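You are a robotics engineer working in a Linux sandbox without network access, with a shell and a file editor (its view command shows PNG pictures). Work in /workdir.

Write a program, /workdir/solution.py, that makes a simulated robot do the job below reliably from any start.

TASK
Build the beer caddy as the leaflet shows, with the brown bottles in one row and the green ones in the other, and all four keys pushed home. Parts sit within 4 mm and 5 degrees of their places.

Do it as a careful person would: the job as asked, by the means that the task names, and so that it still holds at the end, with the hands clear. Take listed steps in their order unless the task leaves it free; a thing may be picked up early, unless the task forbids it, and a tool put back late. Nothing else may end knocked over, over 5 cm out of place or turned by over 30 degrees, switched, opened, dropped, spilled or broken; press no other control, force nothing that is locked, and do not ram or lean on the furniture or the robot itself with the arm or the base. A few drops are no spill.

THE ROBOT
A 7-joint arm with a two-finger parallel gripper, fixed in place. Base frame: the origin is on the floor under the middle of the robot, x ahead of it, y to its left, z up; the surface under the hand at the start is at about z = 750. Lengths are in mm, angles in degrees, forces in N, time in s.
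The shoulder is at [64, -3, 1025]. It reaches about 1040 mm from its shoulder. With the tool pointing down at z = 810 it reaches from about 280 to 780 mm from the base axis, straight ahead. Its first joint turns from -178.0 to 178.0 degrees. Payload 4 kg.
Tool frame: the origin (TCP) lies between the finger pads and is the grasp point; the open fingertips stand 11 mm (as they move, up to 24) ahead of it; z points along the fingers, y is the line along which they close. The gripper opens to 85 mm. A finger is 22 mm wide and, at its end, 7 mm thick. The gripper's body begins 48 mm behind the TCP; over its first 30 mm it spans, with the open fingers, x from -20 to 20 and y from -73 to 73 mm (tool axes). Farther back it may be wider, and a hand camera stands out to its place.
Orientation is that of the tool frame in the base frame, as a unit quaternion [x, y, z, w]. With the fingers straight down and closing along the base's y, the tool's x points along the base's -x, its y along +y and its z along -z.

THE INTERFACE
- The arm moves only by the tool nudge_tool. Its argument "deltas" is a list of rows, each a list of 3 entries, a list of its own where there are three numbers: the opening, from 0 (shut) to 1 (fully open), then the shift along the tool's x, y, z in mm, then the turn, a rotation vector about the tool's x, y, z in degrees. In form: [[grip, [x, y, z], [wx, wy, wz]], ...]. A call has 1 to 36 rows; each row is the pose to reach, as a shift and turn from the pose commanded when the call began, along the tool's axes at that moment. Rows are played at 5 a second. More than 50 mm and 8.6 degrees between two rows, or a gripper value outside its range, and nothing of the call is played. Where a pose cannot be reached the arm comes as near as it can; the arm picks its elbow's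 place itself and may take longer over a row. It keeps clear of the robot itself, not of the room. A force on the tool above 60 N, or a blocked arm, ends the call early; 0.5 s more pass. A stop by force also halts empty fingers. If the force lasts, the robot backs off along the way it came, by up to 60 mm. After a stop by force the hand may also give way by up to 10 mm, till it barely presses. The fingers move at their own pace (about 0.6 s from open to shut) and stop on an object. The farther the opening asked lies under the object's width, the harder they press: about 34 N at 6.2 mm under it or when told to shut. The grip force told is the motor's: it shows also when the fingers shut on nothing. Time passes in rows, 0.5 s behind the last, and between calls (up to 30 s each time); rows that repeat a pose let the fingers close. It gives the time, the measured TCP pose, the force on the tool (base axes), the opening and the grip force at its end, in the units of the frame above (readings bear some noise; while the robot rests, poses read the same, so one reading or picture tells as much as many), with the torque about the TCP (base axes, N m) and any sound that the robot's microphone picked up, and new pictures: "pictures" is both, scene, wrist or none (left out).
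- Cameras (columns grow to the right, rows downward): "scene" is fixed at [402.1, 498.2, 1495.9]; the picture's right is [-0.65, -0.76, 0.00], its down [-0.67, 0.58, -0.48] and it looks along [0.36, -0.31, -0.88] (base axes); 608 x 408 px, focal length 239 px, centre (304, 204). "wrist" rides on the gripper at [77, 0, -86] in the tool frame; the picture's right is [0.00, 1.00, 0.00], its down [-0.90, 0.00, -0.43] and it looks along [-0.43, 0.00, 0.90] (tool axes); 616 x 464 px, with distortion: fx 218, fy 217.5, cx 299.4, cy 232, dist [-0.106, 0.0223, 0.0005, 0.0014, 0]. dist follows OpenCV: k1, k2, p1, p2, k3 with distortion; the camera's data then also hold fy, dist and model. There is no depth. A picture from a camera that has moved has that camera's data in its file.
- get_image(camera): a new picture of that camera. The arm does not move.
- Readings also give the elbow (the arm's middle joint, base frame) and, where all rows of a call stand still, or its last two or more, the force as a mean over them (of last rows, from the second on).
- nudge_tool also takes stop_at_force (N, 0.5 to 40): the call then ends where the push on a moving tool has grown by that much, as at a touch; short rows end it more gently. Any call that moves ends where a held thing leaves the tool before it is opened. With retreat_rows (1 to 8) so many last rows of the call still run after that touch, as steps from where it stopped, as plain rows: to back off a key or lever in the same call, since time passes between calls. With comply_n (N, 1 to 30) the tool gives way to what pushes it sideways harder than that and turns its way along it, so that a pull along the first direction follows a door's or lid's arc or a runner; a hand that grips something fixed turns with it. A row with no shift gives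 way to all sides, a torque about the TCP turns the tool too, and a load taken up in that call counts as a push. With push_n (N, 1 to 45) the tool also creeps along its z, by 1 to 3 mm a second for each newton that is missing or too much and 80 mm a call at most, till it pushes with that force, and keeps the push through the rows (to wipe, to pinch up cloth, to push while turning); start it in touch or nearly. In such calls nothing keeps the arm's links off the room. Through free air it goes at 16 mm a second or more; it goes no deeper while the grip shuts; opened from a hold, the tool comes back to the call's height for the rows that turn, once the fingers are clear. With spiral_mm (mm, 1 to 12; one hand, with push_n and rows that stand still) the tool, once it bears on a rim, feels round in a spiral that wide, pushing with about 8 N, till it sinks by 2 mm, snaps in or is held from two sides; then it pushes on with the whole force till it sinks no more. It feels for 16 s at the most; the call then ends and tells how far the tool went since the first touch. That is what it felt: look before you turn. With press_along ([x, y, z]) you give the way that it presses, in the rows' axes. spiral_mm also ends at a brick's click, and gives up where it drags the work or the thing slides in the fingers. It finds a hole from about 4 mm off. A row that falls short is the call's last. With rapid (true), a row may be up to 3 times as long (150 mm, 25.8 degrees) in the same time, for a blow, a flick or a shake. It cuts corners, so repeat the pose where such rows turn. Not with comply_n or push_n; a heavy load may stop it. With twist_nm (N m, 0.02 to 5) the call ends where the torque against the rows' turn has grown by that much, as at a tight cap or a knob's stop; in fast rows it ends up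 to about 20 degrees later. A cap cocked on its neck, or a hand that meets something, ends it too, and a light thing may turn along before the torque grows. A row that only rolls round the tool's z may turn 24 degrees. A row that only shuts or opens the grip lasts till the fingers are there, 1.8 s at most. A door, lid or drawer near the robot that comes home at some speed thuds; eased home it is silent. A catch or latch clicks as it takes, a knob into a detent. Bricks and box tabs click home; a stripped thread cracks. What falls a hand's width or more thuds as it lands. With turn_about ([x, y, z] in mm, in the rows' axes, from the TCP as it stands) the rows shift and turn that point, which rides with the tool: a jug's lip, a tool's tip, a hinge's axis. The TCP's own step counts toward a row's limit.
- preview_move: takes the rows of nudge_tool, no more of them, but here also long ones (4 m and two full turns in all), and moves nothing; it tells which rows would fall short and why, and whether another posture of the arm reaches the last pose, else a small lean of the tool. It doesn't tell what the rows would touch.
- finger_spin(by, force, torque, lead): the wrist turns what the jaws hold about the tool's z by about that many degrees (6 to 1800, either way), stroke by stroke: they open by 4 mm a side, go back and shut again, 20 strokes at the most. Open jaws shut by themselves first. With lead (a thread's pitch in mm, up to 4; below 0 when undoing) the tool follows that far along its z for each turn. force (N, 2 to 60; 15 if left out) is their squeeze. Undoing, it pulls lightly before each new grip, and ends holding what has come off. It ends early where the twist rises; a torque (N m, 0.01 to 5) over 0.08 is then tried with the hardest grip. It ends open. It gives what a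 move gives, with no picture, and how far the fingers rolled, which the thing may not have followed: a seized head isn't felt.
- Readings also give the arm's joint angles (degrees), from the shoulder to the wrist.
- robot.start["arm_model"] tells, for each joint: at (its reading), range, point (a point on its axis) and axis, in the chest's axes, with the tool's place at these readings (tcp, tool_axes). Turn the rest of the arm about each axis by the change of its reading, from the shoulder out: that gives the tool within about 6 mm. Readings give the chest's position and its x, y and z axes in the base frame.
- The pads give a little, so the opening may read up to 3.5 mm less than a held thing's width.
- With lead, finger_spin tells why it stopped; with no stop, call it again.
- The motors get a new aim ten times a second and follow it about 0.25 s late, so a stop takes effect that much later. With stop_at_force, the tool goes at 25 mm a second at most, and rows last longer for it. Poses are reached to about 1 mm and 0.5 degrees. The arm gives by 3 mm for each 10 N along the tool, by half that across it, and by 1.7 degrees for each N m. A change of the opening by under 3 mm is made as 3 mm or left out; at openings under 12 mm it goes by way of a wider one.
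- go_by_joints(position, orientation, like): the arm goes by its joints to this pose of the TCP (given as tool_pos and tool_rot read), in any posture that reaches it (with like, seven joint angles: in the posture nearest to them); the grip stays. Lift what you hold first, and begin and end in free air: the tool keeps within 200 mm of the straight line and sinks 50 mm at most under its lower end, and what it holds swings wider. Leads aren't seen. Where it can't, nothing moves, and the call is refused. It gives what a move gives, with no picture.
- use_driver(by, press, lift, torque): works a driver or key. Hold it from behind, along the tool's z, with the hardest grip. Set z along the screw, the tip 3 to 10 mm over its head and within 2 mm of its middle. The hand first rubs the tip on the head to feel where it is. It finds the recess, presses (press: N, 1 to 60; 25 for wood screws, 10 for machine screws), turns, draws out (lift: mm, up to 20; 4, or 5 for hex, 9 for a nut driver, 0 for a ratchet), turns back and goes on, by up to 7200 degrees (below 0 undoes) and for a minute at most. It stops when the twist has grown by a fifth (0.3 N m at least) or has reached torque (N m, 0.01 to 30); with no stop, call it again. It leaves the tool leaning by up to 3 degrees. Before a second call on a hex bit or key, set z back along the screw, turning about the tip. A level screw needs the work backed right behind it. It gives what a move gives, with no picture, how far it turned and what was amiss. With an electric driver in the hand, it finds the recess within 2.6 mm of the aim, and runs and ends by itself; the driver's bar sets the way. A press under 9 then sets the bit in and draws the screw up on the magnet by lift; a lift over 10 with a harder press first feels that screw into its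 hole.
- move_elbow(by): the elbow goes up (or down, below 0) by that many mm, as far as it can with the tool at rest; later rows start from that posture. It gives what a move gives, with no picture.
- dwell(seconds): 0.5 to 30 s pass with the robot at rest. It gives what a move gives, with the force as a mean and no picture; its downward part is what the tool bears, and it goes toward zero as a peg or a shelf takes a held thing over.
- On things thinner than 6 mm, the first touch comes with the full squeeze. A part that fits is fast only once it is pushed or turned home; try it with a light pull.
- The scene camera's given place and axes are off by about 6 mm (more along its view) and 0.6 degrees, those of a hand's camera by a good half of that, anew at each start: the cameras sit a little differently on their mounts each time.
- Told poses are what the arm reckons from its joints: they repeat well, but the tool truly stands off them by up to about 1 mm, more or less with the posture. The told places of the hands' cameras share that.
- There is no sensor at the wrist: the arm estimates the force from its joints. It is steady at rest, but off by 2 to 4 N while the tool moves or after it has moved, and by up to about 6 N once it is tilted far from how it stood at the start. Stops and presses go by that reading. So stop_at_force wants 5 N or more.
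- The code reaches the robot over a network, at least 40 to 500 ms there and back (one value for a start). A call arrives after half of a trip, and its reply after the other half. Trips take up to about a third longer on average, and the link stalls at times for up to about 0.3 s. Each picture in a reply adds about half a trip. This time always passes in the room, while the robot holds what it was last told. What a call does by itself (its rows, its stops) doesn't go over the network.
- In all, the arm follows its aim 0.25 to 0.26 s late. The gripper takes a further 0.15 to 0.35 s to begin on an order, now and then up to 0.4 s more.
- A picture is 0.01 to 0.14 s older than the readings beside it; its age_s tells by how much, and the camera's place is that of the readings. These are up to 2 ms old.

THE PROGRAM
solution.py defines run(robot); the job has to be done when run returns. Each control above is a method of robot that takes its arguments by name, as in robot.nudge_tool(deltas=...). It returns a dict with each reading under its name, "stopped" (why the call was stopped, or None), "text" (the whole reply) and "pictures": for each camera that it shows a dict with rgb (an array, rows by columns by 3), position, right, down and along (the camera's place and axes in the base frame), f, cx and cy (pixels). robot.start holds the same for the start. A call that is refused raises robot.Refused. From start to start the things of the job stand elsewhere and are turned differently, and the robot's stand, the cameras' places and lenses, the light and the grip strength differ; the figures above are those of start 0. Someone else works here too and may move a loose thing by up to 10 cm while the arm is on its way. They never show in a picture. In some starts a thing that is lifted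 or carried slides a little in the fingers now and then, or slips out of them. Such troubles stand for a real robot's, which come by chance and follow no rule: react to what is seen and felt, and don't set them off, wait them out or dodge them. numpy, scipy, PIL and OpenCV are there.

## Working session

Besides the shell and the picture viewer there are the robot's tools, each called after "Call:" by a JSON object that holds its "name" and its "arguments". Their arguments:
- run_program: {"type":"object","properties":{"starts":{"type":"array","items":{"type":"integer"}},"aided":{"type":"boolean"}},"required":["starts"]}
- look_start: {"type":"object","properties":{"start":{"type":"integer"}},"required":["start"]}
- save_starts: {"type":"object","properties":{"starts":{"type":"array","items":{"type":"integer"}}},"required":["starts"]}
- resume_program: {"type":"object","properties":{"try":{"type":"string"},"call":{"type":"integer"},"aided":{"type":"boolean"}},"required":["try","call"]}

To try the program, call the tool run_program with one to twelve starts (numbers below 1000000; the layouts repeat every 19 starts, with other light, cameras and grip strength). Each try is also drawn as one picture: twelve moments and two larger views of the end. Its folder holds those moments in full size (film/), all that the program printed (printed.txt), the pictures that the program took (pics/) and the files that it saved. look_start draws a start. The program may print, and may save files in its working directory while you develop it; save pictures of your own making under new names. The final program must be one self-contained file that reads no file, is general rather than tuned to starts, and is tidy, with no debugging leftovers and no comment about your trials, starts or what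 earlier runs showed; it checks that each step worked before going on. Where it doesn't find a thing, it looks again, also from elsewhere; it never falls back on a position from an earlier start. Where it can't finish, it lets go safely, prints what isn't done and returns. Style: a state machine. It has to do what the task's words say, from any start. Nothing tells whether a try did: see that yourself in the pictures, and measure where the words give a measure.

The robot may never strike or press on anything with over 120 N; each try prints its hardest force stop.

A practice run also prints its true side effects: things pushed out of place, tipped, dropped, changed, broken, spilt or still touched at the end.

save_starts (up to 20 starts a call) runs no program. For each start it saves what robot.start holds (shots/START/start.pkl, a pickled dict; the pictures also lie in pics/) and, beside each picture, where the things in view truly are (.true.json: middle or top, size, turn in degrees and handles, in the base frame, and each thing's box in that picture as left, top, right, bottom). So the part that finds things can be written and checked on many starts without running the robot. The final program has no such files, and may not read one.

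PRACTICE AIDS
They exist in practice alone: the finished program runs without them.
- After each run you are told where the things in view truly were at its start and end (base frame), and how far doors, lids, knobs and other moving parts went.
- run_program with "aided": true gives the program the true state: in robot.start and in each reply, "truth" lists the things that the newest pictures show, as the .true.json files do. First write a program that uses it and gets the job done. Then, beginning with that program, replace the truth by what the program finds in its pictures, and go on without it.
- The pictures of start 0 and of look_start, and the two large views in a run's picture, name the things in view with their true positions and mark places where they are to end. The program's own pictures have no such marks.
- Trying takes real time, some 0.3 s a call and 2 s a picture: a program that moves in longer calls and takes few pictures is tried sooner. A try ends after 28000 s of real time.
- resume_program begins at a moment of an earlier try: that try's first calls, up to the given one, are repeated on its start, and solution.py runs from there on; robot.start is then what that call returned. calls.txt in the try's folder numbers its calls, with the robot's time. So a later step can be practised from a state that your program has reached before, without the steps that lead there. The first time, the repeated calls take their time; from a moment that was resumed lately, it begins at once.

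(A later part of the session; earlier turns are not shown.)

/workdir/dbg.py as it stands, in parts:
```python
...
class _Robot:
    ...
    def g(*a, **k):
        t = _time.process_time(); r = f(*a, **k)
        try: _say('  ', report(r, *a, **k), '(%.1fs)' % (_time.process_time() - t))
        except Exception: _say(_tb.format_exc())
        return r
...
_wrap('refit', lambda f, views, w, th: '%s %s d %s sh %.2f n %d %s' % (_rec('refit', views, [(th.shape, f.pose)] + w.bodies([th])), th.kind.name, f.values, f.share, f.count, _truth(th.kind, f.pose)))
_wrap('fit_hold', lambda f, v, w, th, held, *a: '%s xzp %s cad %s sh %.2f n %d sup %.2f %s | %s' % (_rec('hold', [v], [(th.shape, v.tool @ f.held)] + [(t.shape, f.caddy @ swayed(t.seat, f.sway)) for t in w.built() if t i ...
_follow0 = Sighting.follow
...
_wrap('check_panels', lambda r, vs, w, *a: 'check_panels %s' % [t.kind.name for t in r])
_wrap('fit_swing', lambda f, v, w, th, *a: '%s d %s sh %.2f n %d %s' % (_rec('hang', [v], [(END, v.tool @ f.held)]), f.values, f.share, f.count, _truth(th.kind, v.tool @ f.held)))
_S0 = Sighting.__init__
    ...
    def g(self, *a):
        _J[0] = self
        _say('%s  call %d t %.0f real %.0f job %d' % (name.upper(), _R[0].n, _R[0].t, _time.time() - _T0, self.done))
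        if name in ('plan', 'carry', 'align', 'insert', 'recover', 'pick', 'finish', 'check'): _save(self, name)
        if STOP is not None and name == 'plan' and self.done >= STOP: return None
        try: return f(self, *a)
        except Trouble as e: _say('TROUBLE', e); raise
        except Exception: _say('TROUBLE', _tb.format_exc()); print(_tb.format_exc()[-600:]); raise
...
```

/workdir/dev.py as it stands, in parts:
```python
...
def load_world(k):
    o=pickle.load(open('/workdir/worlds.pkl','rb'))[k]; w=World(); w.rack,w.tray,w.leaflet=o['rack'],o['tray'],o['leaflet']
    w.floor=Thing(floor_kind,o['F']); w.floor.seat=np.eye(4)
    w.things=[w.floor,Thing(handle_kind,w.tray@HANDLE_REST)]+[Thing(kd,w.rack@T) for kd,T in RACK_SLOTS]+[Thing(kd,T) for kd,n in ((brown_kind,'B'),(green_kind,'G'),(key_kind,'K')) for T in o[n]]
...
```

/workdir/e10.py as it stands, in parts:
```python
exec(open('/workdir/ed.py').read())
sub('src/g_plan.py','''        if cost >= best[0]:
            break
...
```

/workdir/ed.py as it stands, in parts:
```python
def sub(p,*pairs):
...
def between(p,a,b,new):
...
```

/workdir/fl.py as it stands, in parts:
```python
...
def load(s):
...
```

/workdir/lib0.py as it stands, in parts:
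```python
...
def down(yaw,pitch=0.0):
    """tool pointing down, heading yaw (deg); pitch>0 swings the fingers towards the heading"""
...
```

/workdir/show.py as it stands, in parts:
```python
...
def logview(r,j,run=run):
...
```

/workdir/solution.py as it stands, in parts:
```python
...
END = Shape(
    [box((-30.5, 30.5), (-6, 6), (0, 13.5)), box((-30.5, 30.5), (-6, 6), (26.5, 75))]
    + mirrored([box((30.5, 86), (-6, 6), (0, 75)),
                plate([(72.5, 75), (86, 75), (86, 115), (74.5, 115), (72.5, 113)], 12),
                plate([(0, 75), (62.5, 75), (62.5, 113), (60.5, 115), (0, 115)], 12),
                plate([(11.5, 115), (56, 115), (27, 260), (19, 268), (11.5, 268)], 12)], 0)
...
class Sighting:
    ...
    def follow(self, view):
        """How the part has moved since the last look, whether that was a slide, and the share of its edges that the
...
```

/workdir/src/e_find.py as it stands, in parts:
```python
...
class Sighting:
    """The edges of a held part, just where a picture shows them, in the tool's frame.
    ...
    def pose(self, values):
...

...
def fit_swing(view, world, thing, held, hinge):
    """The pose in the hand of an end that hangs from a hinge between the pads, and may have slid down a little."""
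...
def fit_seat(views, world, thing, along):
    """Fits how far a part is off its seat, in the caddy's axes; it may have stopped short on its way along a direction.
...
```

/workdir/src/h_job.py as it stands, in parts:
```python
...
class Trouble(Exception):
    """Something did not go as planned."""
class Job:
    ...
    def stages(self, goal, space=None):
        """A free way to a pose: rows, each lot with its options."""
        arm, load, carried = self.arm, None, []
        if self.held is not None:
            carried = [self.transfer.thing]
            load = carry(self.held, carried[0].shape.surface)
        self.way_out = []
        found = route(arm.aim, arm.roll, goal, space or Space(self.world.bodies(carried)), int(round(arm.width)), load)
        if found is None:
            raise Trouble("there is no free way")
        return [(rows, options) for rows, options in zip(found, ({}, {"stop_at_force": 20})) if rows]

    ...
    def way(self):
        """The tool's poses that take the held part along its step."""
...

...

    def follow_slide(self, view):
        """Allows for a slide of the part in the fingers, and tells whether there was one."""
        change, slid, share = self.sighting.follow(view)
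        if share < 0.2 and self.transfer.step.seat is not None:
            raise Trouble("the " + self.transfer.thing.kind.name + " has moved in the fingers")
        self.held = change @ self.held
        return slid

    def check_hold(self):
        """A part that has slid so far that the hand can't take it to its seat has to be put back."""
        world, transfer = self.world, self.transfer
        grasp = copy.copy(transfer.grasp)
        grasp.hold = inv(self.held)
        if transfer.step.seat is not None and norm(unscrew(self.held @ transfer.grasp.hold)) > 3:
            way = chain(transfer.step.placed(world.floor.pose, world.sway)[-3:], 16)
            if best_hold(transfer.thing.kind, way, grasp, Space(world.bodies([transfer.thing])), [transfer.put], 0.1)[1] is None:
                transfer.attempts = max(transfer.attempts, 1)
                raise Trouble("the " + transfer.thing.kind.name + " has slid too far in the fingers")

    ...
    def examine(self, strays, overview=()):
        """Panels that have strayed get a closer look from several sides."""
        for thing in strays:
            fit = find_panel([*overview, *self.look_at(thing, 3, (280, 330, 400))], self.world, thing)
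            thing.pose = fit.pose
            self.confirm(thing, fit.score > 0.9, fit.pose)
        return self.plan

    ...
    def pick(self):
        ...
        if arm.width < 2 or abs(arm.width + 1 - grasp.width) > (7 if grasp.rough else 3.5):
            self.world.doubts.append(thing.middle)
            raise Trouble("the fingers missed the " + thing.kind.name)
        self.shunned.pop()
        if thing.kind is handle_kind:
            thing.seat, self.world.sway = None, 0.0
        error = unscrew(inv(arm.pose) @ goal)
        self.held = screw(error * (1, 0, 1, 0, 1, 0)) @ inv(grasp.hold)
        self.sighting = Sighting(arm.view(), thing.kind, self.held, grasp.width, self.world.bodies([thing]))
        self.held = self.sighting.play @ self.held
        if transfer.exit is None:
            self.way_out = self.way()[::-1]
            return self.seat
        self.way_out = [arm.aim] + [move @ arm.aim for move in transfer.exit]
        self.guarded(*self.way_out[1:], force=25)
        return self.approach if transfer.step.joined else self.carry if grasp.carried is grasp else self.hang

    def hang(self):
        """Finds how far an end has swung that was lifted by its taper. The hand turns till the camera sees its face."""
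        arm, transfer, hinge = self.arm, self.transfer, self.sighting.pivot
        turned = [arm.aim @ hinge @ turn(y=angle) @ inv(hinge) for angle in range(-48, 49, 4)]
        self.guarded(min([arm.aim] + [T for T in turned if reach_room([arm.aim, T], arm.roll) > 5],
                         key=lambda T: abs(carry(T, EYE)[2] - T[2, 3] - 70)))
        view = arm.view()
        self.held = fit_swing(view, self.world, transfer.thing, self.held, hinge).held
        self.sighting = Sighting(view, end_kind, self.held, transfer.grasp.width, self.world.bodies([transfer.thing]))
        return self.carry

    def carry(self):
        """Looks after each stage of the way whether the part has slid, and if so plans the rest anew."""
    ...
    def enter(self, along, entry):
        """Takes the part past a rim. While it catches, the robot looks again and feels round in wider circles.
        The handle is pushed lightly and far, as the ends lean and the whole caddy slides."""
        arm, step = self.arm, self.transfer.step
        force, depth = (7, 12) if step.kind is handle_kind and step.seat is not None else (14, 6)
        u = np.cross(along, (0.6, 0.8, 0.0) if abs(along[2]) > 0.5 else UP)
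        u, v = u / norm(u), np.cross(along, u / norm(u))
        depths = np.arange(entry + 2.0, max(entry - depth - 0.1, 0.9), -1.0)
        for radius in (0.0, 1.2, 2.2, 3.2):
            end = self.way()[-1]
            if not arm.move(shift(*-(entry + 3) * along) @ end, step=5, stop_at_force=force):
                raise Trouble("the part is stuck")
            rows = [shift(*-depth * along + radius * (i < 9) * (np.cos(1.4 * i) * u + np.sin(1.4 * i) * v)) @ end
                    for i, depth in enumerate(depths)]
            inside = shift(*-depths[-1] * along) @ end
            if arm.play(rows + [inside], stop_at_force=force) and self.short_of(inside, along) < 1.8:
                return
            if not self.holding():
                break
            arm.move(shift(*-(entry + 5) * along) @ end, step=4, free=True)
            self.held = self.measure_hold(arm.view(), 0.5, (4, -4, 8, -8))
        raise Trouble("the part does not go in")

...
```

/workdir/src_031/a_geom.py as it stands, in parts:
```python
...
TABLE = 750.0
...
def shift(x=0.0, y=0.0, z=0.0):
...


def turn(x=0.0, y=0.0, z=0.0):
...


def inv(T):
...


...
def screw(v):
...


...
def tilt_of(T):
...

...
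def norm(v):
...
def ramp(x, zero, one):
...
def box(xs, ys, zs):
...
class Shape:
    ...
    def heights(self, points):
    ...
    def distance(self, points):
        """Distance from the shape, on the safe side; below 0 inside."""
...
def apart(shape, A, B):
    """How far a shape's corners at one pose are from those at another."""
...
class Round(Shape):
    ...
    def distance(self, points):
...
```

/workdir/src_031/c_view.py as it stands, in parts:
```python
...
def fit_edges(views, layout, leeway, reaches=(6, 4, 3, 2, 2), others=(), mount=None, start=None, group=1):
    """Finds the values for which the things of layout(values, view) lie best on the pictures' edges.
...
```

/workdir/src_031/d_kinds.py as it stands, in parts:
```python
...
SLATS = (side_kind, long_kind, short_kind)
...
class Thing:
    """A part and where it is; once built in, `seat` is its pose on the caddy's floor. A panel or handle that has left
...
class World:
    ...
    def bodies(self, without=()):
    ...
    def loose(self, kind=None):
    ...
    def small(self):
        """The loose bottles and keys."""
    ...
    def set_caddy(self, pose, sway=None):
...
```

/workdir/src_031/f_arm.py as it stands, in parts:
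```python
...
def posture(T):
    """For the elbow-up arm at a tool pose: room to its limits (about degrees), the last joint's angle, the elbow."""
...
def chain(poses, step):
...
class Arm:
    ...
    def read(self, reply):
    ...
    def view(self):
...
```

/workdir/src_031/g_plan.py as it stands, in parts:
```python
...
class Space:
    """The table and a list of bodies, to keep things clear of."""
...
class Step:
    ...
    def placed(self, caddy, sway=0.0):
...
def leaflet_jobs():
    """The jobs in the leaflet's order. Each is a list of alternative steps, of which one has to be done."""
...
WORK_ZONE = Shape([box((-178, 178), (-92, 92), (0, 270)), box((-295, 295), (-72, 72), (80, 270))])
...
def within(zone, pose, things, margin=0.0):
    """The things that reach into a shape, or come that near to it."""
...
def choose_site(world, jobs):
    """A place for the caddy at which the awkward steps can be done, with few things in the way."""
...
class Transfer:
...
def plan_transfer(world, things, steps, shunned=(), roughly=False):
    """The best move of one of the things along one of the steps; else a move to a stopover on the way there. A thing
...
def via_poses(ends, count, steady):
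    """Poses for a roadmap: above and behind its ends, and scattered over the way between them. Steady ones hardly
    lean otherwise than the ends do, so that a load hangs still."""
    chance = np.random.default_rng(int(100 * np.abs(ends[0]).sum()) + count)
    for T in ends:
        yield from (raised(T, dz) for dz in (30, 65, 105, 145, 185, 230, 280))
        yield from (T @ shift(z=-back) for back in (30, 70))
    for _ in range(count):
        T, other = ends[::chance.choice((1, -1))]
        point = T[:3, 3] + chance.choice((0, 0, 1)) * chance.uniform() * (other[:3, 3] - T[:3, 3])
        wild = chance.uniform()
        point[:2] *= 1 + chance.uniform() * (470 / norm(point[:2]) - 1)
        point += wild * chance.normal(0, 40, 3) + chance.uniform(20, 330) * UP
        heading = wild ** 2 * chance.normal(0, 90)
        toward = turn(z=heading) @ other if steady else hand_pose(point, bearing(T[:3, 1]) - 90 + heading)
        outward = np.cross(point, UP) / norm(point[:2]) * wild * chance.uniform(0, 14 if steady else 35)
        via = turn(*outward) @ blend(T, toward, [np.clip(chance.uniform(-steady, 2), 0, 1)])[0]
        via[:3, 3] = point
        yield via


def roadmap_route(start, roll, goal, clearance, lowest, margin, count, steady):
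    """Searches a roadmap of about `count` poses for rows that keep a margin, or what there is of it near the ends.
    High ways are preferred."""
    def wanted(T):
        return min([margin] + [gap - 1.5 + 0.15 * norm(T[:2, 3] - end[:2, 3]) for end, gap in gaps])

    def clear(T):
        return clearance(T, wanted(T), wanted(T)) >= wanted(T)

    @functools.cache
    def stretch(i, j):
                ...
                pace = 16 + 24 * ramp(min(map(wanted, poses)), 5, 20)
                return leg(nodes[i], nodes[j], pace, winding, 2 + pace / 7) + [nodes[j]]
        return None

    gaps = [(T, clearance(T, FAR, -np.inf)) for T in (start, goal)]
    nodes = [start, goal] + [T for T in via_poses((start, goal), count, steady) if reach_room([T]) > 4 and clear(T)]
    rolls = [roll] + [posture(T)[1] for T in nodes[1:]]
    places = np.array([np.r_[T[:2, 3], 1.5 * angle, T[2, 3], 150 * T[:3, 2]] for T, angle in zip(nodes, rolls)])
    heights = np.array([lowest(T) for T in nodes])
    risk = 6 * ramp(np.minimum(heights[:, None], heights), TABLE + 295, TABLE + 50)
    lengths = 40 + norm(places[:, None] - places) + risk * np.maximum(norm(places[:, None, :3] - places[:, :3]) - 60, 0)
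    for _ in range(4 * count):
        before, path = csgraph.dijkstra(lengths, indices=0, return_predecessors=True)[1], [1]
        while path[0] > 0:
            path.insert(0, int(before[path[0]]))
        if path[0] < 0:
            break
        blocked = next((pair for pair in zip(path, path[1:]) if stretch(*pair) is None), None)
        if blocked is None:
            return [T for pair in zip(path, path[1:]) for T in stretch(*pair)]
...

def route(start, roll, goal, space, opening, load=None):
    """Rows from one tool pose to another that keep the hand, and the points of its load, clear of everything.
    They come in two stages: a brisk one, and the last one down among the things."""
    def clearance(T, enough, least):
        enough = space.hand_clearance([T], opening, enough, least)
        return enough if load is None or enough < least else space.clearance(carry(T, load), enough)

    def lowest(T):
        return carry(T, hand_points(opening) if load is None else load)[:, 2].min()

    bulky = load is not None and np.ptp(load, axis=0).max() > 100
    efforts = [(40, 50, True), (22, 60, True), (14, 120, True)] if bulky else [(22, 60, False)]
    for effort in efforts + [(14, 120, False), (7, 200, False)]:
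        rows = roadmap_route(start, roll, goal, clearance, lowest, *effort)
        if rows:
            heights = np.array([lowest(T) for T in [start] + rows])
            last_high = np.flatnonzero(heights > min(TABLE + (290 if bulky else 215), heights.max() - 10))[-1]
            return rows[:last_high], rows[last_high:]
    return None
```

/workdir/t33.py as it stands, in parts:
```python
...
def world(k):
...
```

```bash
cd /workdir; cat t19.py; cat dev.py | head -60
```

```text
exec(open('dev.py').read())
import time
def simulate(k,verbose):
    w=load_world(k); jobs=leaflet_jobs(); t0=time.time(); site=choose_site(w,jobs)
    print('==',k,'site',None if site is None else (int(site[0,3]),int(site[1,3]),round(yaw_of(site))),'%.0fs'%(time.time()-t0),flush=True)
    if site is None: return
    w.site=site
    here=hand_pose((470,-150,1130),75); roll=posture(here)[1]
    def go(goal,opening,space,load=None):
        nonlocal here,roll
        t=time.time(); r=route(here,roll,goal,space,opening,load); here=goal; roll=posture(goal)[1]
        return "NOROUTE %.1fs"%(time.time()-t) if r is None else '%d+%d rows %.1fs'%(len(r[0]),len(r[1]),time.time()-t)
    todo=[[rest_step(floor_kind,site)]]+jobs
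    i=0;n=0
    while i<len(todo) and n<40:
        n+=1; steps=todo[i]; t0=time.time(); things=[w.floor] if i==0 else w.loose(steps[0].kind)
        if steps[0].kind is handle_kind and not things: things=w.built(handle_kind); steps=[s for s in steps if s.way[0][0,3]*things[0].seat[0,3]>0]
        small=[t for t in w.loose() if t.kind in BOTTLES+(key_kind,)]
        bl=within(WORK_ZONE,site,small) if i<5 else []
        if i==0:
            steps,tch=floor_slides(w); bl=tch+bl; todo[0]=steps; print('   slides',[len(s.way) for s in steps],len(tch),'%.1fs'%(time.time()-t0))
        if bl: things=bl[:1]; steps=[st for sp in free_spots(w,bl[0]) for st in rest_steps(bl[0],sp)[:1 if bl[0].kind in BOTTLES else None]]; print('   clear',bl[0].kind.name,bl[0].middle)
        tr=plan_transfer(w,things,steps) if things else None
        if tr is None:
            print('  ',i-1,steps[0].title,'NO PLAN %.0fs'%(time.time()-t0),[(int(tilt_of(t.pose)),t.middle.round()) for t in things])
            if not things: i+=1; continue
            th=things[0]; st=steps[0]
        else:
            th,st,g=tr.thing,tr.step,tr.grasp; dt=time.time()-t0
            T=th.pose@tr.take@g.hold; a=go(T@shift(z=-STANDOFF),g.opening,Space(w.bodies()))
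            here=shift(*tr.exit)@T; way=[P@tr.put@g.hold for P in st.placed(w.floor.pose)]
            b='0s' if st.joined else go(way[0],g.width,Space(w.bodies([th])),carry(inv(g.hold),th.shape.surface)); here=way[-1]@shift(z=-STANDOFF); roll=posture(here)[1]
            lean=lambda T:int(np.degrees(np.arccos(-T[2,2])))
            if verbose or th.kind is floor_kind or 'NO' in a+b or (st.seat is None and th is not w.floor) or dt>8 or max(float(q.split()[-1][:-1]) for q in (a,b))>5 or max(lean(T),lean(way[-1]))>42: print('  ',i-1,st.title,'tilt',int(tilt_of(th.pose)),'g',th.kind.grasps.index(g),'lean',lean(T),lean(way[-1]),'plan %.1fs'%dt,a,'|',b,'->',int(tilt_of(st.way[-1])),st.way[-1][:2,3].round(),flush=True)
        if st.seat is None: th.pose=st.way[-1]
        else: th.seat=st.seat; th.pose=w.floor.pose@st.seat
        i+= st in todo[i]
for k in map(int,sys.argv[2:]): simulate(k,int(sys.argv[1]))
import glob,json,pickle,os,sys
exec(''.join(open(f).read() for f in sorted(glob.glob('/workdir/src/*.py'))))
NOMINAL=shift(77,0,-86); NOMINAL[:3,:3]=np.array([[0,1,0],[-0.9027,0,-0.4303],[-0.4303,0,0.9027]]).T
def loadview(path,mount,opening=85.):
    d=json.load(open(path+'.json')); d['rgb']=cv2.imread(path+'.png')[...,::-1]
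    if not isinstance(mount,Camera): c=Camera(); c.mount=mount; mount=c
    v=View(d,mount,None,opening); v.tool=v.told@inv(NOMINAL)
    return v
def overlay(v,things,s=3,crop=None,others=(),pad=25):
    im=cv2.resize(v.rgb[...,::-1].astype('u1'),None,fx=s,fy=s,interpolation=cv2.INTER_CUBIC); al=[]
    for sh,T in things:
        P=carry(T,sh.edges(carry(inv(T),v.eye))[0]); ok=v.sees(P,list(things)+list(others))
        for u in v.pixels(P[ok]):
            c=((u+.5)*s-.5); al.append(c); cv2.circle(im,(int(c[0]*16),int(c[1]*16)),12,(255,0,255),-1,cv2.LINE_AA,4)
    if crop is None and al:
        al=np.array(al); l,t=np.maximum(al.min(0)-pad*s,0).astype(int); r,b=(al.max(0)+pad*s).astype(int); return im[t:b,l:r]
    if crop is None: return im
    l,t,r,b=[int(c*s) for c in crop]; return im[t:b,l:r]
def tile(ims,cols,out='v/a.png'):
    rows=[]
    for j in range(0,len(ims),cols):
        H=max(i.shape[0] for i in ims[j:j+cols]); rows.append(np.hstack([cv2.copyMakeBorder(i,0,H-i.shape[0],0,4,0) for i in ims[j:j+cols]]))
    W=max(r.shape[1] for r in rows); cv2.imwrite(out,np.vstack([cv2.copyMakeBorder(r,0,4,0,W-r.shape[1],0) for r in rows]))
def rectv(v,T,xr,yr,s=4,grid=10,lab=20,axes=(0,1),gamma=1):
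    xs=np.arange(xr[0],xr[1],1/s); ys=np.arange(yr[1],yr[0],-1/s); X,Y=np.meshgrid(xs,ys)
    P=T[:3,3]+X[...,None]*T[:3,axes[0]]+Y[...,None]*T[:3,axes[1]]; u=v.pixels(P).astype('f4')
    im=cv2.remap(v.rgb[...,::-1].astype('u1'),u[...,0],u[...,1],cv2.INTER_CUBIC); im=(255*(im/255.)**gamma).astype('u1')
    if grid:
        ov=im.copy()
        for g in range(int(np.ceil(xr[0]/grid))*grid,int(xr[1])+1,grid): a=int(round((g-xr[0])*s)); cv2.line(ov,(a,0),(a,len(ys)),(255,255,0),1)
        for g in range(int(np.ceil(yr[0]/grid))*grid,int(yr[1])+1,grid): a=int(round((yr[1]-g)*s)); cv2.line(ov,(0,a),(len(xs),a),(255,255,0),1)
        im=cv2.addWeighted(im,.7,ov,.3,0)
        for g in range(int(np.ceil(xr[0]/lab))*lab,int(xr[1])+1,lab): cv2.putText(im,str(g),(int((g-xr[0])*s)+1,12),0,.42,(255,0,255),1)
        for g in range(int(np.ceil(yr[0]/lab))*lab,int(yr[1])+1,lab): cv2.putText(im,str(g),(1,int((yr[1]-g)*s)-1),0,.42,(255,0,255),1)
    return im
def edge_report(views,shape,T,others=(),reach=2.5,minn=6):
    """per straight edge: least-squares 3D offset of the picture edges"""
    groups={}
    for v in views:
        pts,ways=shape.edges(carry(inv(T),v.eye)); P=carry(T,pts); ok=v.sees(P,[(shape,T)]+list(others))
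        if not ok.any(): continue
        tgt,ac,con=find_edges(v,P[ok],ways[ok]@T[:3,:3].T,reach)
        at=v.pixels(P[ok]); r=np.sum((tgt-at)*ac,1)
        J=np.array([np.sum((v.pixels(P[ok]+.1*T[:3,k])-at)*ac,1)/.1 for k in range(3)]).T
        for p,w,ri,j,c in zip(pts[ok],ways[ok],r,J,con):
            if c<8: continue
            w=w*np.sign(w[np.argmax(np.abs(w))]); key=tuple(np.round(np.r_[w,p-w*(p@w)],1)+0.); groups.setdefault(key,[]).append(np.r_[j,ri])
    for k,g in sorted(groups.items()):
        g=np.array(g)
        if len(g)<minn: continue
        w=np.ones(len(g))
        for _ in range(6):
            A=(g[:,:3].T*w)@g[:,:3]+np.eye(3)*.05; d=np.linalg.solve(A,g[:,:3].T@(w*g[:,3])); e=g[:,3]-g[:,:3]@d; w=1/(1+(e/.4)**2)
        sd=np.sqrt(np.diag(np.linalg.inv(A)))*.4
        print('dir',*[float(x) for x in k[:3]],'at',*[float(x) for x in k[3:]],'n',len(g),'off',' '.join('%5.2f'%x if s<.5 else '    -' for x,s in zip(d,sd)),'med %.2f'%np.median(np.abs(e)))
np.set_printoptions(precision=2,suppress=True,linewidth=160)
def survey_paths(k): return [f[:-4] for f in sorted(glob.glob(f'/workdir/sv/{k}/*_wrist.png'))][1:]
def truth(k):
    out={}
    for f in glob.glob(f'/workdir/shots/{k}/pics/*.true.json'):
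```

```bash
cd /workdir; export OMP_NUM_THREADS=1 OPENBLAS_NUM_THREADS=1; python3 - <<'E'
exec(open('ed.py').read())
sub('src/g_plan.py','''        via[:3, 3] = point
        yield via
''','''        via[:3, 3] = point
        yield via
        if steady:
            point = ends[0][:3, 3] + np.clip(chance.uniform(-0.2, 1.4), 0, 1) * (ends[1] - ends[0])[:3, 3]
            point[2] = ends[0][2, 3] + chance.uniform(70, 150)
            yield shift(*point - via[:3, 3] + chance.normal(0, (80, 60, 0))) @ via
''','''def roadmap_route(start, roll, goal, clearance, lowest, margin, count, steady):
    """Searches a roadmap of about `count` poses for rows that keep a margin, or what there is of it near the ends.
    High ways are preferred."""''','''def roadmap_route(start, roll, goal, clearance, risk, margin, count, steady):
    """Searches a roadmap of about `count` poses for rows that keep a margin, or what there is of it near the ends.
    risk(pose) weighs the length of a way."""''','''    heights = np.array([lowest(T) for T in nodes])
    risk = 6 * ramp(np.minimum(heights[:, None], heights), TABLE + 295, TABLE + 50)
    lengths = 40 + norm(places[:, None] - places) + risk * np.maximum(norm(places[:, None, :3] - places[:, :3]) - 60, 0)
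''','''    risks, across = np.array([risk(T) for T in nodes]), norm(places[:, None, :3] - places[:, :3])
    lengths = 40 + norm(places[:, None] - places) + np.maximum(risks[:, None], risks) * np.maximum(across - 60, 0)
''','''def route(start, roll, goal, space, opening, load=None):
    """Rows from one tool pose to another that keep the hand, and the points of its load, clear of everything.
    They come in two stages: a brisk one, and the last one down among the things."""''','''def route(start, roll, goal, space, opening, load=None, table=None):
    """Rows from one tool pose to another that keep the hand, and the points of its load, clear of everything.
    They come in two stages: a brisk one, and the last one down among the things. High ways are preferred; but given
    the table, the load is kept low and off its edge, so that it would not fall far."""''','''    bulky = load is not None''','''    def risk(T):
        height = lowest(T) - TABLE
        if table is None:
            return 6 * ramp(height, 295, 50)
        return 6 * ramp(height, 125, 50) + 8 * ramp(height, 150, 330) + 8 * ramp(table.distance(T[None, :3, 3])[0], -110, -10)

    bulky = load is not None''','clearance, lowest, *effort)','clearance, risk, *effort)')
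E
./mk.sh; cat > t70.py <<'E'
# carry routes of panels: high vs low
exec(open('dev.py').read())
import time
def stats(start,rows,load,w):
    P=chain([start]+rows,10); h=np.array([carry(T,load)[:,2].min()-TABLE for T in P]); e=np.array([-w.table.distance(carry(T,load.mean(0))[None])[0] for T in P])
    p=np.array([T[:3,3] for T in P]); d=np.r_[0,norm(np.diff(p,axis=0))]
    return 'L%4d hmax%4d hmean%4d edge%4d'%(d.sum(),h.max(),np.average(h,weights=d),e.min())
for k in map(int,sys.argv[1:]):
    w=load_world(k); jobs=leaflet_jobs(); w.site=choose_site(w,jobs); w.set_caddy(w.site); print('==',k,w.site[:2,3],'edge',w.table.low[0])
    for t in within(WORK_ZONE,w.site,w.small()): w.things.remove(t)
    for i,steps in enumerate(jobs[:9]):
        if i in (2,3): continue
        tr=plan_transfer(w,w.loose(steps[0].kind),steps); th,st,g=tr.thing,tr.step,tr.grasp
        here=tr.exit[-1]@th.pose@tr.take@g.hold; goal=st.placed(w.floor.pose)[0]@tr.put@g.hold; load=carry(inv(g.hold),th.shape.surface); out=[]
        for tb in (None,w.table)[1:]:
            t0=time.time(); r=route(here,posture(here)[1],goal,Space(w.bodies([th])),g.width,load,tb); out.append('%s %2d+%2d %.1fs'%(stats(here,r[0]+r[1],load,w),len(r[0]),len(r[1]),time.time()-t0))
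        print(i,st.title[:5].ljust(5),' | '.join(out),flush=True)
        th.seat=st.seat; th.pose=w.floor.pose@st.seat
E
python3 t70.py 0 1 2 > o1.txt & python3 t70.py 3 4 5; wait; cat o1.txt
```

```text
2646 solution.py
== 3 [520.    17.42] edge 373.0
0 end   L 670 hmax 135 hmean 122 edge 164 20+ 3 0.2s
1 end   L 387 hmax 137 hmean 116 edge 119  9+ 5 0.2s
4 side  L1184 hmax 435 hmean 223 edge  57 41+ 6 2.8s
5 side  L 479 hmax 150 hmean 126 edge 197 19+ 0 0.2s
6 long  L 604 hmax 380 hmean 264 edge 129 23+ 2 0.7s
7 short L 615 hmax 392 hmean 260 edge 108 19+ 6 0.5s
8 short L 360 hmax 215 hmean 156 edge 144 25+ 0 0.4s
== 4 [420.   -90.23] edge 277.0
0 end   L 662 hmax 141 hmean 123 edge 142 11+11 0.2s
1 end   L 363 hmax 130 hmean 109 edge 142  9+ 6 0.2s
4 side  L 779 hmax 378 hmean 261 edge  53 29+ 5 0.4s
5 side  L 558 hmax 150 hmean 135 edge 201 19+ 0 0.2s
6 long  L 459 hmax 317 hmean 232 edge 143 24+ 2 0.2s
7 short L 455 hmax 215 hmean 163 edge 143 18+ 0 0.3s
8 short L 647 hmax 413 hmean 275 edge 117 20+ 4 0.5s
== 5 [445.   -49.26] edge 271.0
0 end   L 686 hmax 131 hmean 121 edge 173 20+ 3 0.1s
1 end   L 399 hmax 145 hmean 118 edge 157 13+ 3 0.1s
4 side  L 708 hmax 386 hmean 260 edge  83 29+ 5 0.8s
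5 side  L 510 hmax 150 hmean 130 edge 222 21+ 0 0.2s
6 long  L 528 hmax 369 hmean 249 edge 145 25+ 7 0.4s
7 short L 519 hmax 215 hmean 154 edge 173 19+ 0 0.7s
8 short L 572 hmax 382 hmean 254 edge 126 18+ 5 0.4s
== 0 [520.   99.9] edge 325.0
0 end   L 688 hmax 142 hmean 125 edge 205 15+ 8 0.1s
1 end   L 406 hmax 139 hmean 118 edge 165 11+ 4 0.1s
4 side  L 556 hmax 150 hmean 132 edge  55 41+ 0 5.2s
5 side  L 543 hmax 150 hmean 124 edge 213 24+ 0 0.5s
6 long  L 560 hmax 399 hmean 270 edge 171 26+ 2 0.4s
7 short L 397 hmax 215 hmean 145 edge 195 16+ 0 1.8s
8 short L 580 hmax 369 hmean 253 edge 115 20+ 4 0.7s
== 1 [420.    10.86] edge 274.0
0 end   L 648 hmax 132 hmean 120 edge 144 18+ 4 0.1s
1 end   L 403 hmax 133 hmean 113 edge 144 13+ 3 0.1s
4 side  L1014 hmax 424 hmean 231 edge  54 35+ 6 0.8s
5 side  L 452 hmax 150 hmean 124 edge 201 22+ 0 0.3s
6 long  L 806 hmax 407 hmean 227 edge 144 36+ 2 0.3s
7 short L 426 hmax 215 hmean 147 edge 144 30+ 0 0.6s
8 short L 522 hmax 351 hmean 238 edge 102 17+ 4 0.4s
== 2 [445.   -50.95] edge 274.0
0 end   L 689 hmax 141 hmean 125 edge 170 15+ 8 0.1s
1 end   L 379 hmax 134 hmean 114 edge 171 12+ 4 0.1s
4 side  L 551 hmax 298 hmean 208 edge  61 17+11 2.0s
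5 side  L 548 hmax 150 hmean 139 edge 217 25+ 0 0.2s
6 long  L 596 hmax 400 hmean 274 edge 156 32+ 2 0.5s
7 short L 490 hmax 215 hmean 158 edge 171 20+ 0 0.4s
8 short L 549 hmax 358 hmean 245 edge 140 17+ 4 0.4s
```

```bash
cd /workdir; export OMP_NUM_THREADS=1 OPENBLAS_NUM_THREADS=1; python3 - <<'E'
exec(open('ed.py').read())
sub('src/g_plan.py','''    efforts = [(40, 50, True), (22, 60, True), (14, 120, True)] if bulky else [(22, 60, False)]
''','''    efforts = [(40, 50, True), (22, 60, True), (14, 120, True)] if bulky else [(22, 60, False)]
    efforts = efforts if table is None else [(24, 200, True), (14, 120, True)]
''')
E
./mk.sh; python3 t70.py 0 1 2 > o1.txt & python3 t70.py 3 4 5; wait; cat o1.txt
```

```text
2647 solution.py
== 3 [520.    17.42] edge 373.0
0 end   L 660 hmax 127 hmean 116 edge 135 18+ 4 0.4s
1 end   L 395 hmax 136 hmean 116 edge 119 11+ 4 0.3s
4 side  L 499 hmax 179 hmean 145 edge  10 27+ 5 2.1s
5 side  L 443 hmax 150 hmean 134 edge 176 23+ 0 0.5s
6 long  L 576 hmax 370 hmean 262 edge 130 30+ 2 2.2s
7 short L 483 hmax 297 hmean 223 edge  83 18+ 4 2.0s
8 short L 391 hmax 215 hmean 138 edge 144 14+ 0 0.7s
== 4 [420.   -90.23] edge 277.0
0 end   L 665 hmax 127 hmean 118 edge 142 20+ 3 0.4s
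1 end   L 399 hmax 124 hmean 111 edge 142 12+ 3 0.3s
4 side  L 694 hmax 379 hmean 254 edge  53 26+ 8 0.7s
5 side  L 471 hmax 150 hmean 126 edge 201 23+ 0 0.4s
6 long  L 600 hmax 401 hmean 281 edge 143 26+ 2 0.9s
7 short L 377 hmax 215 hmean 150 edge 143 19+ 0 2.4s
8 short L 431 hmax 306 hmean 212 edge 100 12+ 6 1.7s
== 5 [445.   -49.26] edge 271.0
0 end   L 659 hmax 144 hmean 128 edge 173 18+ 4 0.4s
1 end   L 368 hmax 133 hmean 112 edge 167 10+ 4 0.3s
4 side  L 612 hmax 353 hmean 223 edge  83 25+ 6 1.8s
5 side  L 470 hmax 150 hmean 128 edge 203 20+ 0 0.5s
6 long  L 531 hmax 361 hmean 249 edge 173 30+ 2 0.9s
7 short L 393 hmax 215 hmean 142 edge 173 16+ 0 1.4s
8 short L 462 hmax 318 hmean 225 edge 141 13+ 4 2.1s
== 0 [520.   99.9] edge 325.0
0 end   L 675 hmax 142 hmean 123 edge 192 11+11 0.4s
1 end   L 360 hmax 128 hmean 109 edge 165 10+ 4 0.4s
4 side  L 556 hmax 150 hmean 132 edge  55 41+ 0 10.0s
5 side  L 512 hmax 152 hmean 138 edge 213 22+ 0 1.0s
6 long  L 516 hmax 353 hmean 250 edge 152 26+ 2 0.7s
7 short L 373 hmax 215 hmean 145 edge 195 15+ 0 1.0s
8 short L 520 hmax 346 hmean 240 edge 141 16+ 4 4.3s
== 1 [420.    10.86] edge 274.0
0 end   L 673 hmax 139 hmean 126 edge 144 18+ 4 0.4s
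1 end   L 373 hmax 134 hmean 113 edge 144 11+ 4 0.4s
4 side  L 878 hmax 383 hmean 238 edge  54 39+ 5 1.9s
5 side  L 408 hmax 150 hmean 130 edge 201 18+ 0 0.9s
6 long  L 530 hmax 320 hmean 190 edge 144 26+ 2 0.6s
7 short L 365 hmax 215 hmean 147 edge 144 16+ 0 1.0s
8 short L 478 hmax 215 hmean 146 edge 114 20+ 0 2.8s
== 2 [445.   -50.95] edge 274.0
0 end   L 684 hmax 133 hmean 123 edge 170 18+ 4 0.3s
1 end   L 387 hmax 130 hmean 112 edge 171 11+ 3 0.3s
4 side  L 602 hmax 324 hmean 213 edge  52 21+11 0.9s
5 side  L 462 hmax 150 hmean 135 edge 227 21+ 0 0.5s
6 long  L 554 hmax 333 hmean 190 edge 171 26+ 2 0.7s
7 short L 415 hmax 215 hmean 141 edge 171 18+ 0 2.1s
8 short L 456 hmax 309 hmean 223 edge 129 12+ 5 1.9s
```

```bash
cd /workdir; export OMP_NUM_THREADS=1 OPENBLAS_NUM_THREADS=1; python3 - <<'E'
exec(open('ed.py').read())
between('src/g_plan.py','''    def risk(T):
''','''def route_end''' if False else None,'''    def risk(T):
        height = lowest(T) - TABLE
        if table is None:
            return 6 * ramp(height, 295, 50)
        return 6 * ramp(height, 125, 50) + 8 * ramp(height, 150, 330) + 14 * ramp(table.distance(T[None, :3, 3])[0], -100, -10)

    bulky = load is not None and np.ptp(load, axis=0).max() > 100
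    efforts = [(22, 60, bulky)] if table is None else [(24, 200, True)]
    if bulky:
        efforts = [(40, 50, True)] * (table is None) + efforts + [(14, 120, True)]
    for effort in efforts + [(14, 120, False), (7, 200, False)]:
        rows = roadmap_route(start, roll, goal, clearance, risk, *effort)
        if rows:
            heights = np.array([lowest(T) for T in [start] + rows])
            brisk = heights > min(TABLE + (290 if bulky else 215), heights.max() - 10)
            if table is not None:
                brisk = [True] + [norm((T - goal)[:3, 3]) > 110 for T in rows]
            last = np.flatnonzero(brisk)[-1]
            return rows[:last], rows[last:]
    return None
''')
sub('src/h_job.py','''        arm, load, carried = self.arm, None, []
''','''        arm, load, table, carried = self.arm, None, None, []
''','''            load = carry(self.held, carried[0].shape.surface)
''','''            load = carry(self.held, carried[0].shape.surface)
            table = self.world.table if carried[0].kind in SLATS + (end_kind,) else None
''','''int(round(arm.width)), load)''','''int(round(arm.width)), load, table)''',
'''fit.score > 0.9, fit.pose)''','''fit.score > (0.9 if overview else 0.5), fit.pose)''',
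'''        for radius in (0.0, 1.2, 2.2, 3.2):
''','''        for radius in np.array([0.0, 1.2, -2.2, 3.2]) * (-1.6 if self.transfer.attempts % 2 else 1):
''')
E
./mk.sh; python3 t70.py 3 > o1.txt & python3 t70.py 4; wait; cat o1.txt
```

```text
2652 solution.py
== 4 [420.   -90.23] edge 277.0
0 end   L 645 hmax 127 hmean 118 edge 116 16+ 7 0.3s
1 end   L 399 hmax 124 hmean 111 edge 142  9+ 6 0.3s
4 side  L 694 hmax 379 hmean 254 edge  53 28+ 6 0.5s
5 side  L 471 hmax 150 hmean 126 edge 201 18+ 5 0.4s
6 long  L 600 hmax 401 hmean 281 edge 143 21+ 7 0.8s
7 short L 377 hmax 215 hmean 150 edge 143 11+ 8 1.9s
8 short L 431 hmax 306 hmean 212 edge 100 12+ 6 1.1s
== 3 [520.    17.42] edge 373.0
0 end   L 660 hmax 127 hmean 116 edge 135 16+ 6 0.4s
1 end   L 395 hmax 136 hmean 116 edge 119  8+ 7 0.4s
4 side  L1007 hmax 345 hmean 185 edge  57 38+ 6 2.5s
5 side  L 443 hmax 150 hmean 134 edge 176 18+ 5 0.5s
6 long  L 576 hmax 370 hmean 262 edge 130 26+ 6 2.3s
7 short L 483 hmax 297 hmean 223 edge  83 15+ 7 2.7s
8 short L 391 hmax 215 hmean 138 edge 144  8+ 6 0.9s
```

```bash
cd /workdir; export OMP_NUM_THREADS=1 OPENBLAS_NUM_THREADS=1; python3 - <<'E'
exec(open('ed.py').read())
between('src/e_find.py','''def fit_swing(''','''def fit_seat(''','''def fit_swing(view, world, thing, held, hinge):
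    """Searches widely for the pose of a panel in the hand. An end hangs nearly upright, and may have slid down."""
    def fit_from(start):
        def placed(values):
            return hinge @ screw(values) @ inv(hinge) @ start

        fit = fit_edges([view], lambda values, _: [(thing.shape, view.tool @ placed(values))], (3, 0.7, 3, 1, 3, 1),
                        (4, 3, 2, 2), others)
        fit.held = placed(fit.values)
        fit.merit -= (tilt_of(view.tool @ fit.held) / 8) ** 2 if hanging else 2 * apart(thing.shape, fit.held, held)
        return fit

    others, hanging = world.bodies([thing]), thing.kind is end_kind
    moves = box([0], [0], range(-180, 180, 3)) if hanging else box(range(-15, 16, 5), range(-15, 16, 5), range(-12, 13, 4))
    starts = [hinge @ shift(x, 0, z) @ turn(y=swivel) @ inv(hinge) @ held for x, z, swivel in moves]
    if hanging:
        slides = box([0], (-5, 0, 5), range(-20, 1, 5))
        starts = [T @ shift(*slide) for T in starts if tilt_of(view.tool @ T) < 45 for slide in slides]
    return max(map(fit_from, starts), key=lambda fit: fit.merit)


''')
E
./mk.sh; cat > t71.py <<'E'
exec(open('st.py').read())
for run in sorted(glob.glob('/workdir/runs/031_*'))[int(sys.argv[1])::2]:
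    L=pickle.load(open(run+'/log.pkl','rb')); txt=open(run+'/detail.txt').read()
    for m in re.finditer(r'  plan ([^:\n]*): (side|long divider|short divider) at .*? g(\d+) ->(?:(?!\nPLAN).)*?\[(\d+)\] slide pic \d+ \w+ .*?sh (\S+) n \d+ T-est \[(.*?)\]',txt,re.S):
        kind={'si':side_kind,'lo':long_kind,'sh':short_kind}[m.group(2)[:2]]; g=kind.grasps[int(m.group(3))]; i=int(m.group(4))
        if not g.rough or L[i-1]['name']!='sight': continue
        s=L[i-1]; v0=logview(s,0,run); v=logview(L[i],0,run); held=L[i]['held']; P0=L[i]['things'][0][1]; c=carry(P0,kind.shape.centre)+P0[:3,:3]@np.array(m.group(6).split(),float)
        others=[(globals()[n],T) for n,T in s['things'][1:]]
        class W: bodies=staticmethod(lambda x:others)
        sg=Sighting(v0,kind,held,g.width,others); t0=time.time()
        f=fit_swing(v,W,Thing(kind,P0),inv(v.tool)@P0,sg.pivot); P=v.tool@f.held
        print(run[-2:],i,kind.name[:5],'w',g.width,'follow sh',m.group(5),'err',m.group(6),'-> search',(c-carry(P,kind.shape.centre))@P[:3,:3],'%.2f'%f.share,'%.0fs'%(time.time()-t0),flush=True)
E
python3 t71.py 0 > o1.txt & python3 t71.py 1; wait; cat o1.txt
```

```text
2657 solution.py
73 69 side w 80.0 follow sh 0.77 err  0.2  0.5 -0.7 -> search [-0.8  0.7 -0.8] 0.75 8s
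73 83 side w 80.0 follow sh 0.88 err -1.8 -0.8 -1.1 -> search [-0.5 -0.2 -1.1] 0.95 7s
73 135 long  w 65.0 follow sh 0.94 err 0.3 0.2 0.5 -> search [ 0.4 -0.1  0.6] 0.78 6s
73 142 long  w 65.0 follow sh 0.79 err -0.4 -0.2 -0.6 -> search [ 0.7 -0.7 -0.6] 0.87 4s
73 174 short w 6.0 follow sh 0.83 err -1.2  0.7 -1.3 -> search [-7.   0.7  1.7] 0.98 4s
73 202 short w 60.0 follow sh 0.94 err  0.5 -0.  -0.2 -> search [ 0.5 -0.9 -0.1] 0.91 5s
73 209 short w 60.0 follow sh 0.82 err -0.5 -0.5 -0.1 -> search [ 0.2 -0.  -0. ] 0.87 6s
75 103 long  w 65.0 follow sh 0.90 err  2.6 -0.4  0.7 -> search [-0.  -0.6  0.7] 0.96 4s
68 64 side w 9.0 follow sh 0.82 err -0.1  0.3 -0.2 -> search [-2.9  1.   9.6] 0.96 8s
68 99 long  w 65.0 follow sh 0.86 err  1.2 -0.3 -0.2 -> search [ 0.2 -1.4 -0.2] 0.75 5s
68 106 long  w 65.0 follow sh 0.83 err -3.2 -0.5 -0.8 -> search [-2.7 -0.4 -0.8] 0.77 5s
70 62 side w 80.0 follow sh 0.91 err  0.  -0.8 -0.1 -> search [ 0.3  0.  -0. ] 0.93 7s
70 69 side w 80.0 follow sh 0.54 err  -1.8 -11.6   0.4 -> search [0.1 0.1 0.4] 0.97 8s
70 98 side w 80.0 follow sh 0.87 err 0.7 0.3 0.7 -> search [1.1 0.6 0.7] 0.93 7s
72 56 side w 80.0 follow sh 0.83 err -0.2  0.6 -0.6 -> search [ 0.4  1.5 -0.7] 0.94 7s
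72 63 side w 80.0 follow sh 0.77 err  1.9 -0.8 -0.7 -> search [ 0.7  0.1 -0.8] 0.85 6s
74 83 long  w 6.0 follow sh 0.76 err -0.6  0.9 -1.  -> search [-0.1  1.3 -0.7] 0.88 7s
```

```bash
cd /workdir; python3 - <<'E'
exec(open('ed.py').read())
between('src/h_job.py','''    def follow_slide(self, view):''','''    def check_hold(self):''','''    def sight(self, view):
        transfer = self.transfer
        self.sighting = Sighting(view, transfer.thing.kind, self.held, transfer.grasp.width, self.world.bodies([transfer.thing]))

    def follow_slide(self, view):
        """Allows for a slide of the part in the fingers, and tells whether there was one."""
        transfer = self.transfer
        change, slid, share = self.sighting.follow(view)
        if share < 0.2 and transfer.step.seat is not None:
            raise Trouble("the " + transfer.thing.kind.name + " has moved in the fingers")
        self.held = change @ self.held
        if share < 0.62 and transfer.grasp.rough and transfer.thing.kind in SLATS:
            fit = fit_swing(view, self.world, transfer.thing, self.held, self.sighting.pivot)
            if fit.share > share + 0.3:
                self.held, slid = fit.held, True
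                self.sight(view)
        return slid

''')
sub('src/h_job.py','''        self.sighting = Sighting(arm.view(), thing.kind, self.held, grasp.width, self.world.bodies([thing]))
''','''        self.sight(arm.view())
''','''        self.sighting = Sighting(view, end_kind, self.held, transfer.grasp.width, self.world.bodies([transfer.thing]))
''','''        self.sight(view)
''')
sub('dbg.py',"[(END, v.tool @ f.held)]","[(th.shape, v.tool @ f.held)]")
E
./mk.sh dbg.py drop.py && echo "DROPS = {**{j: ('carry','no','no','no','no') for j in (2,3,17,18)}, **{j: ('carry','carry','lift')+('no',)*7 for j in range(9,15)}, 15: ('lift','carry','carry','no')}; PATIENCE = 6" >> solution.py
```

```text
2828 solution.py
```

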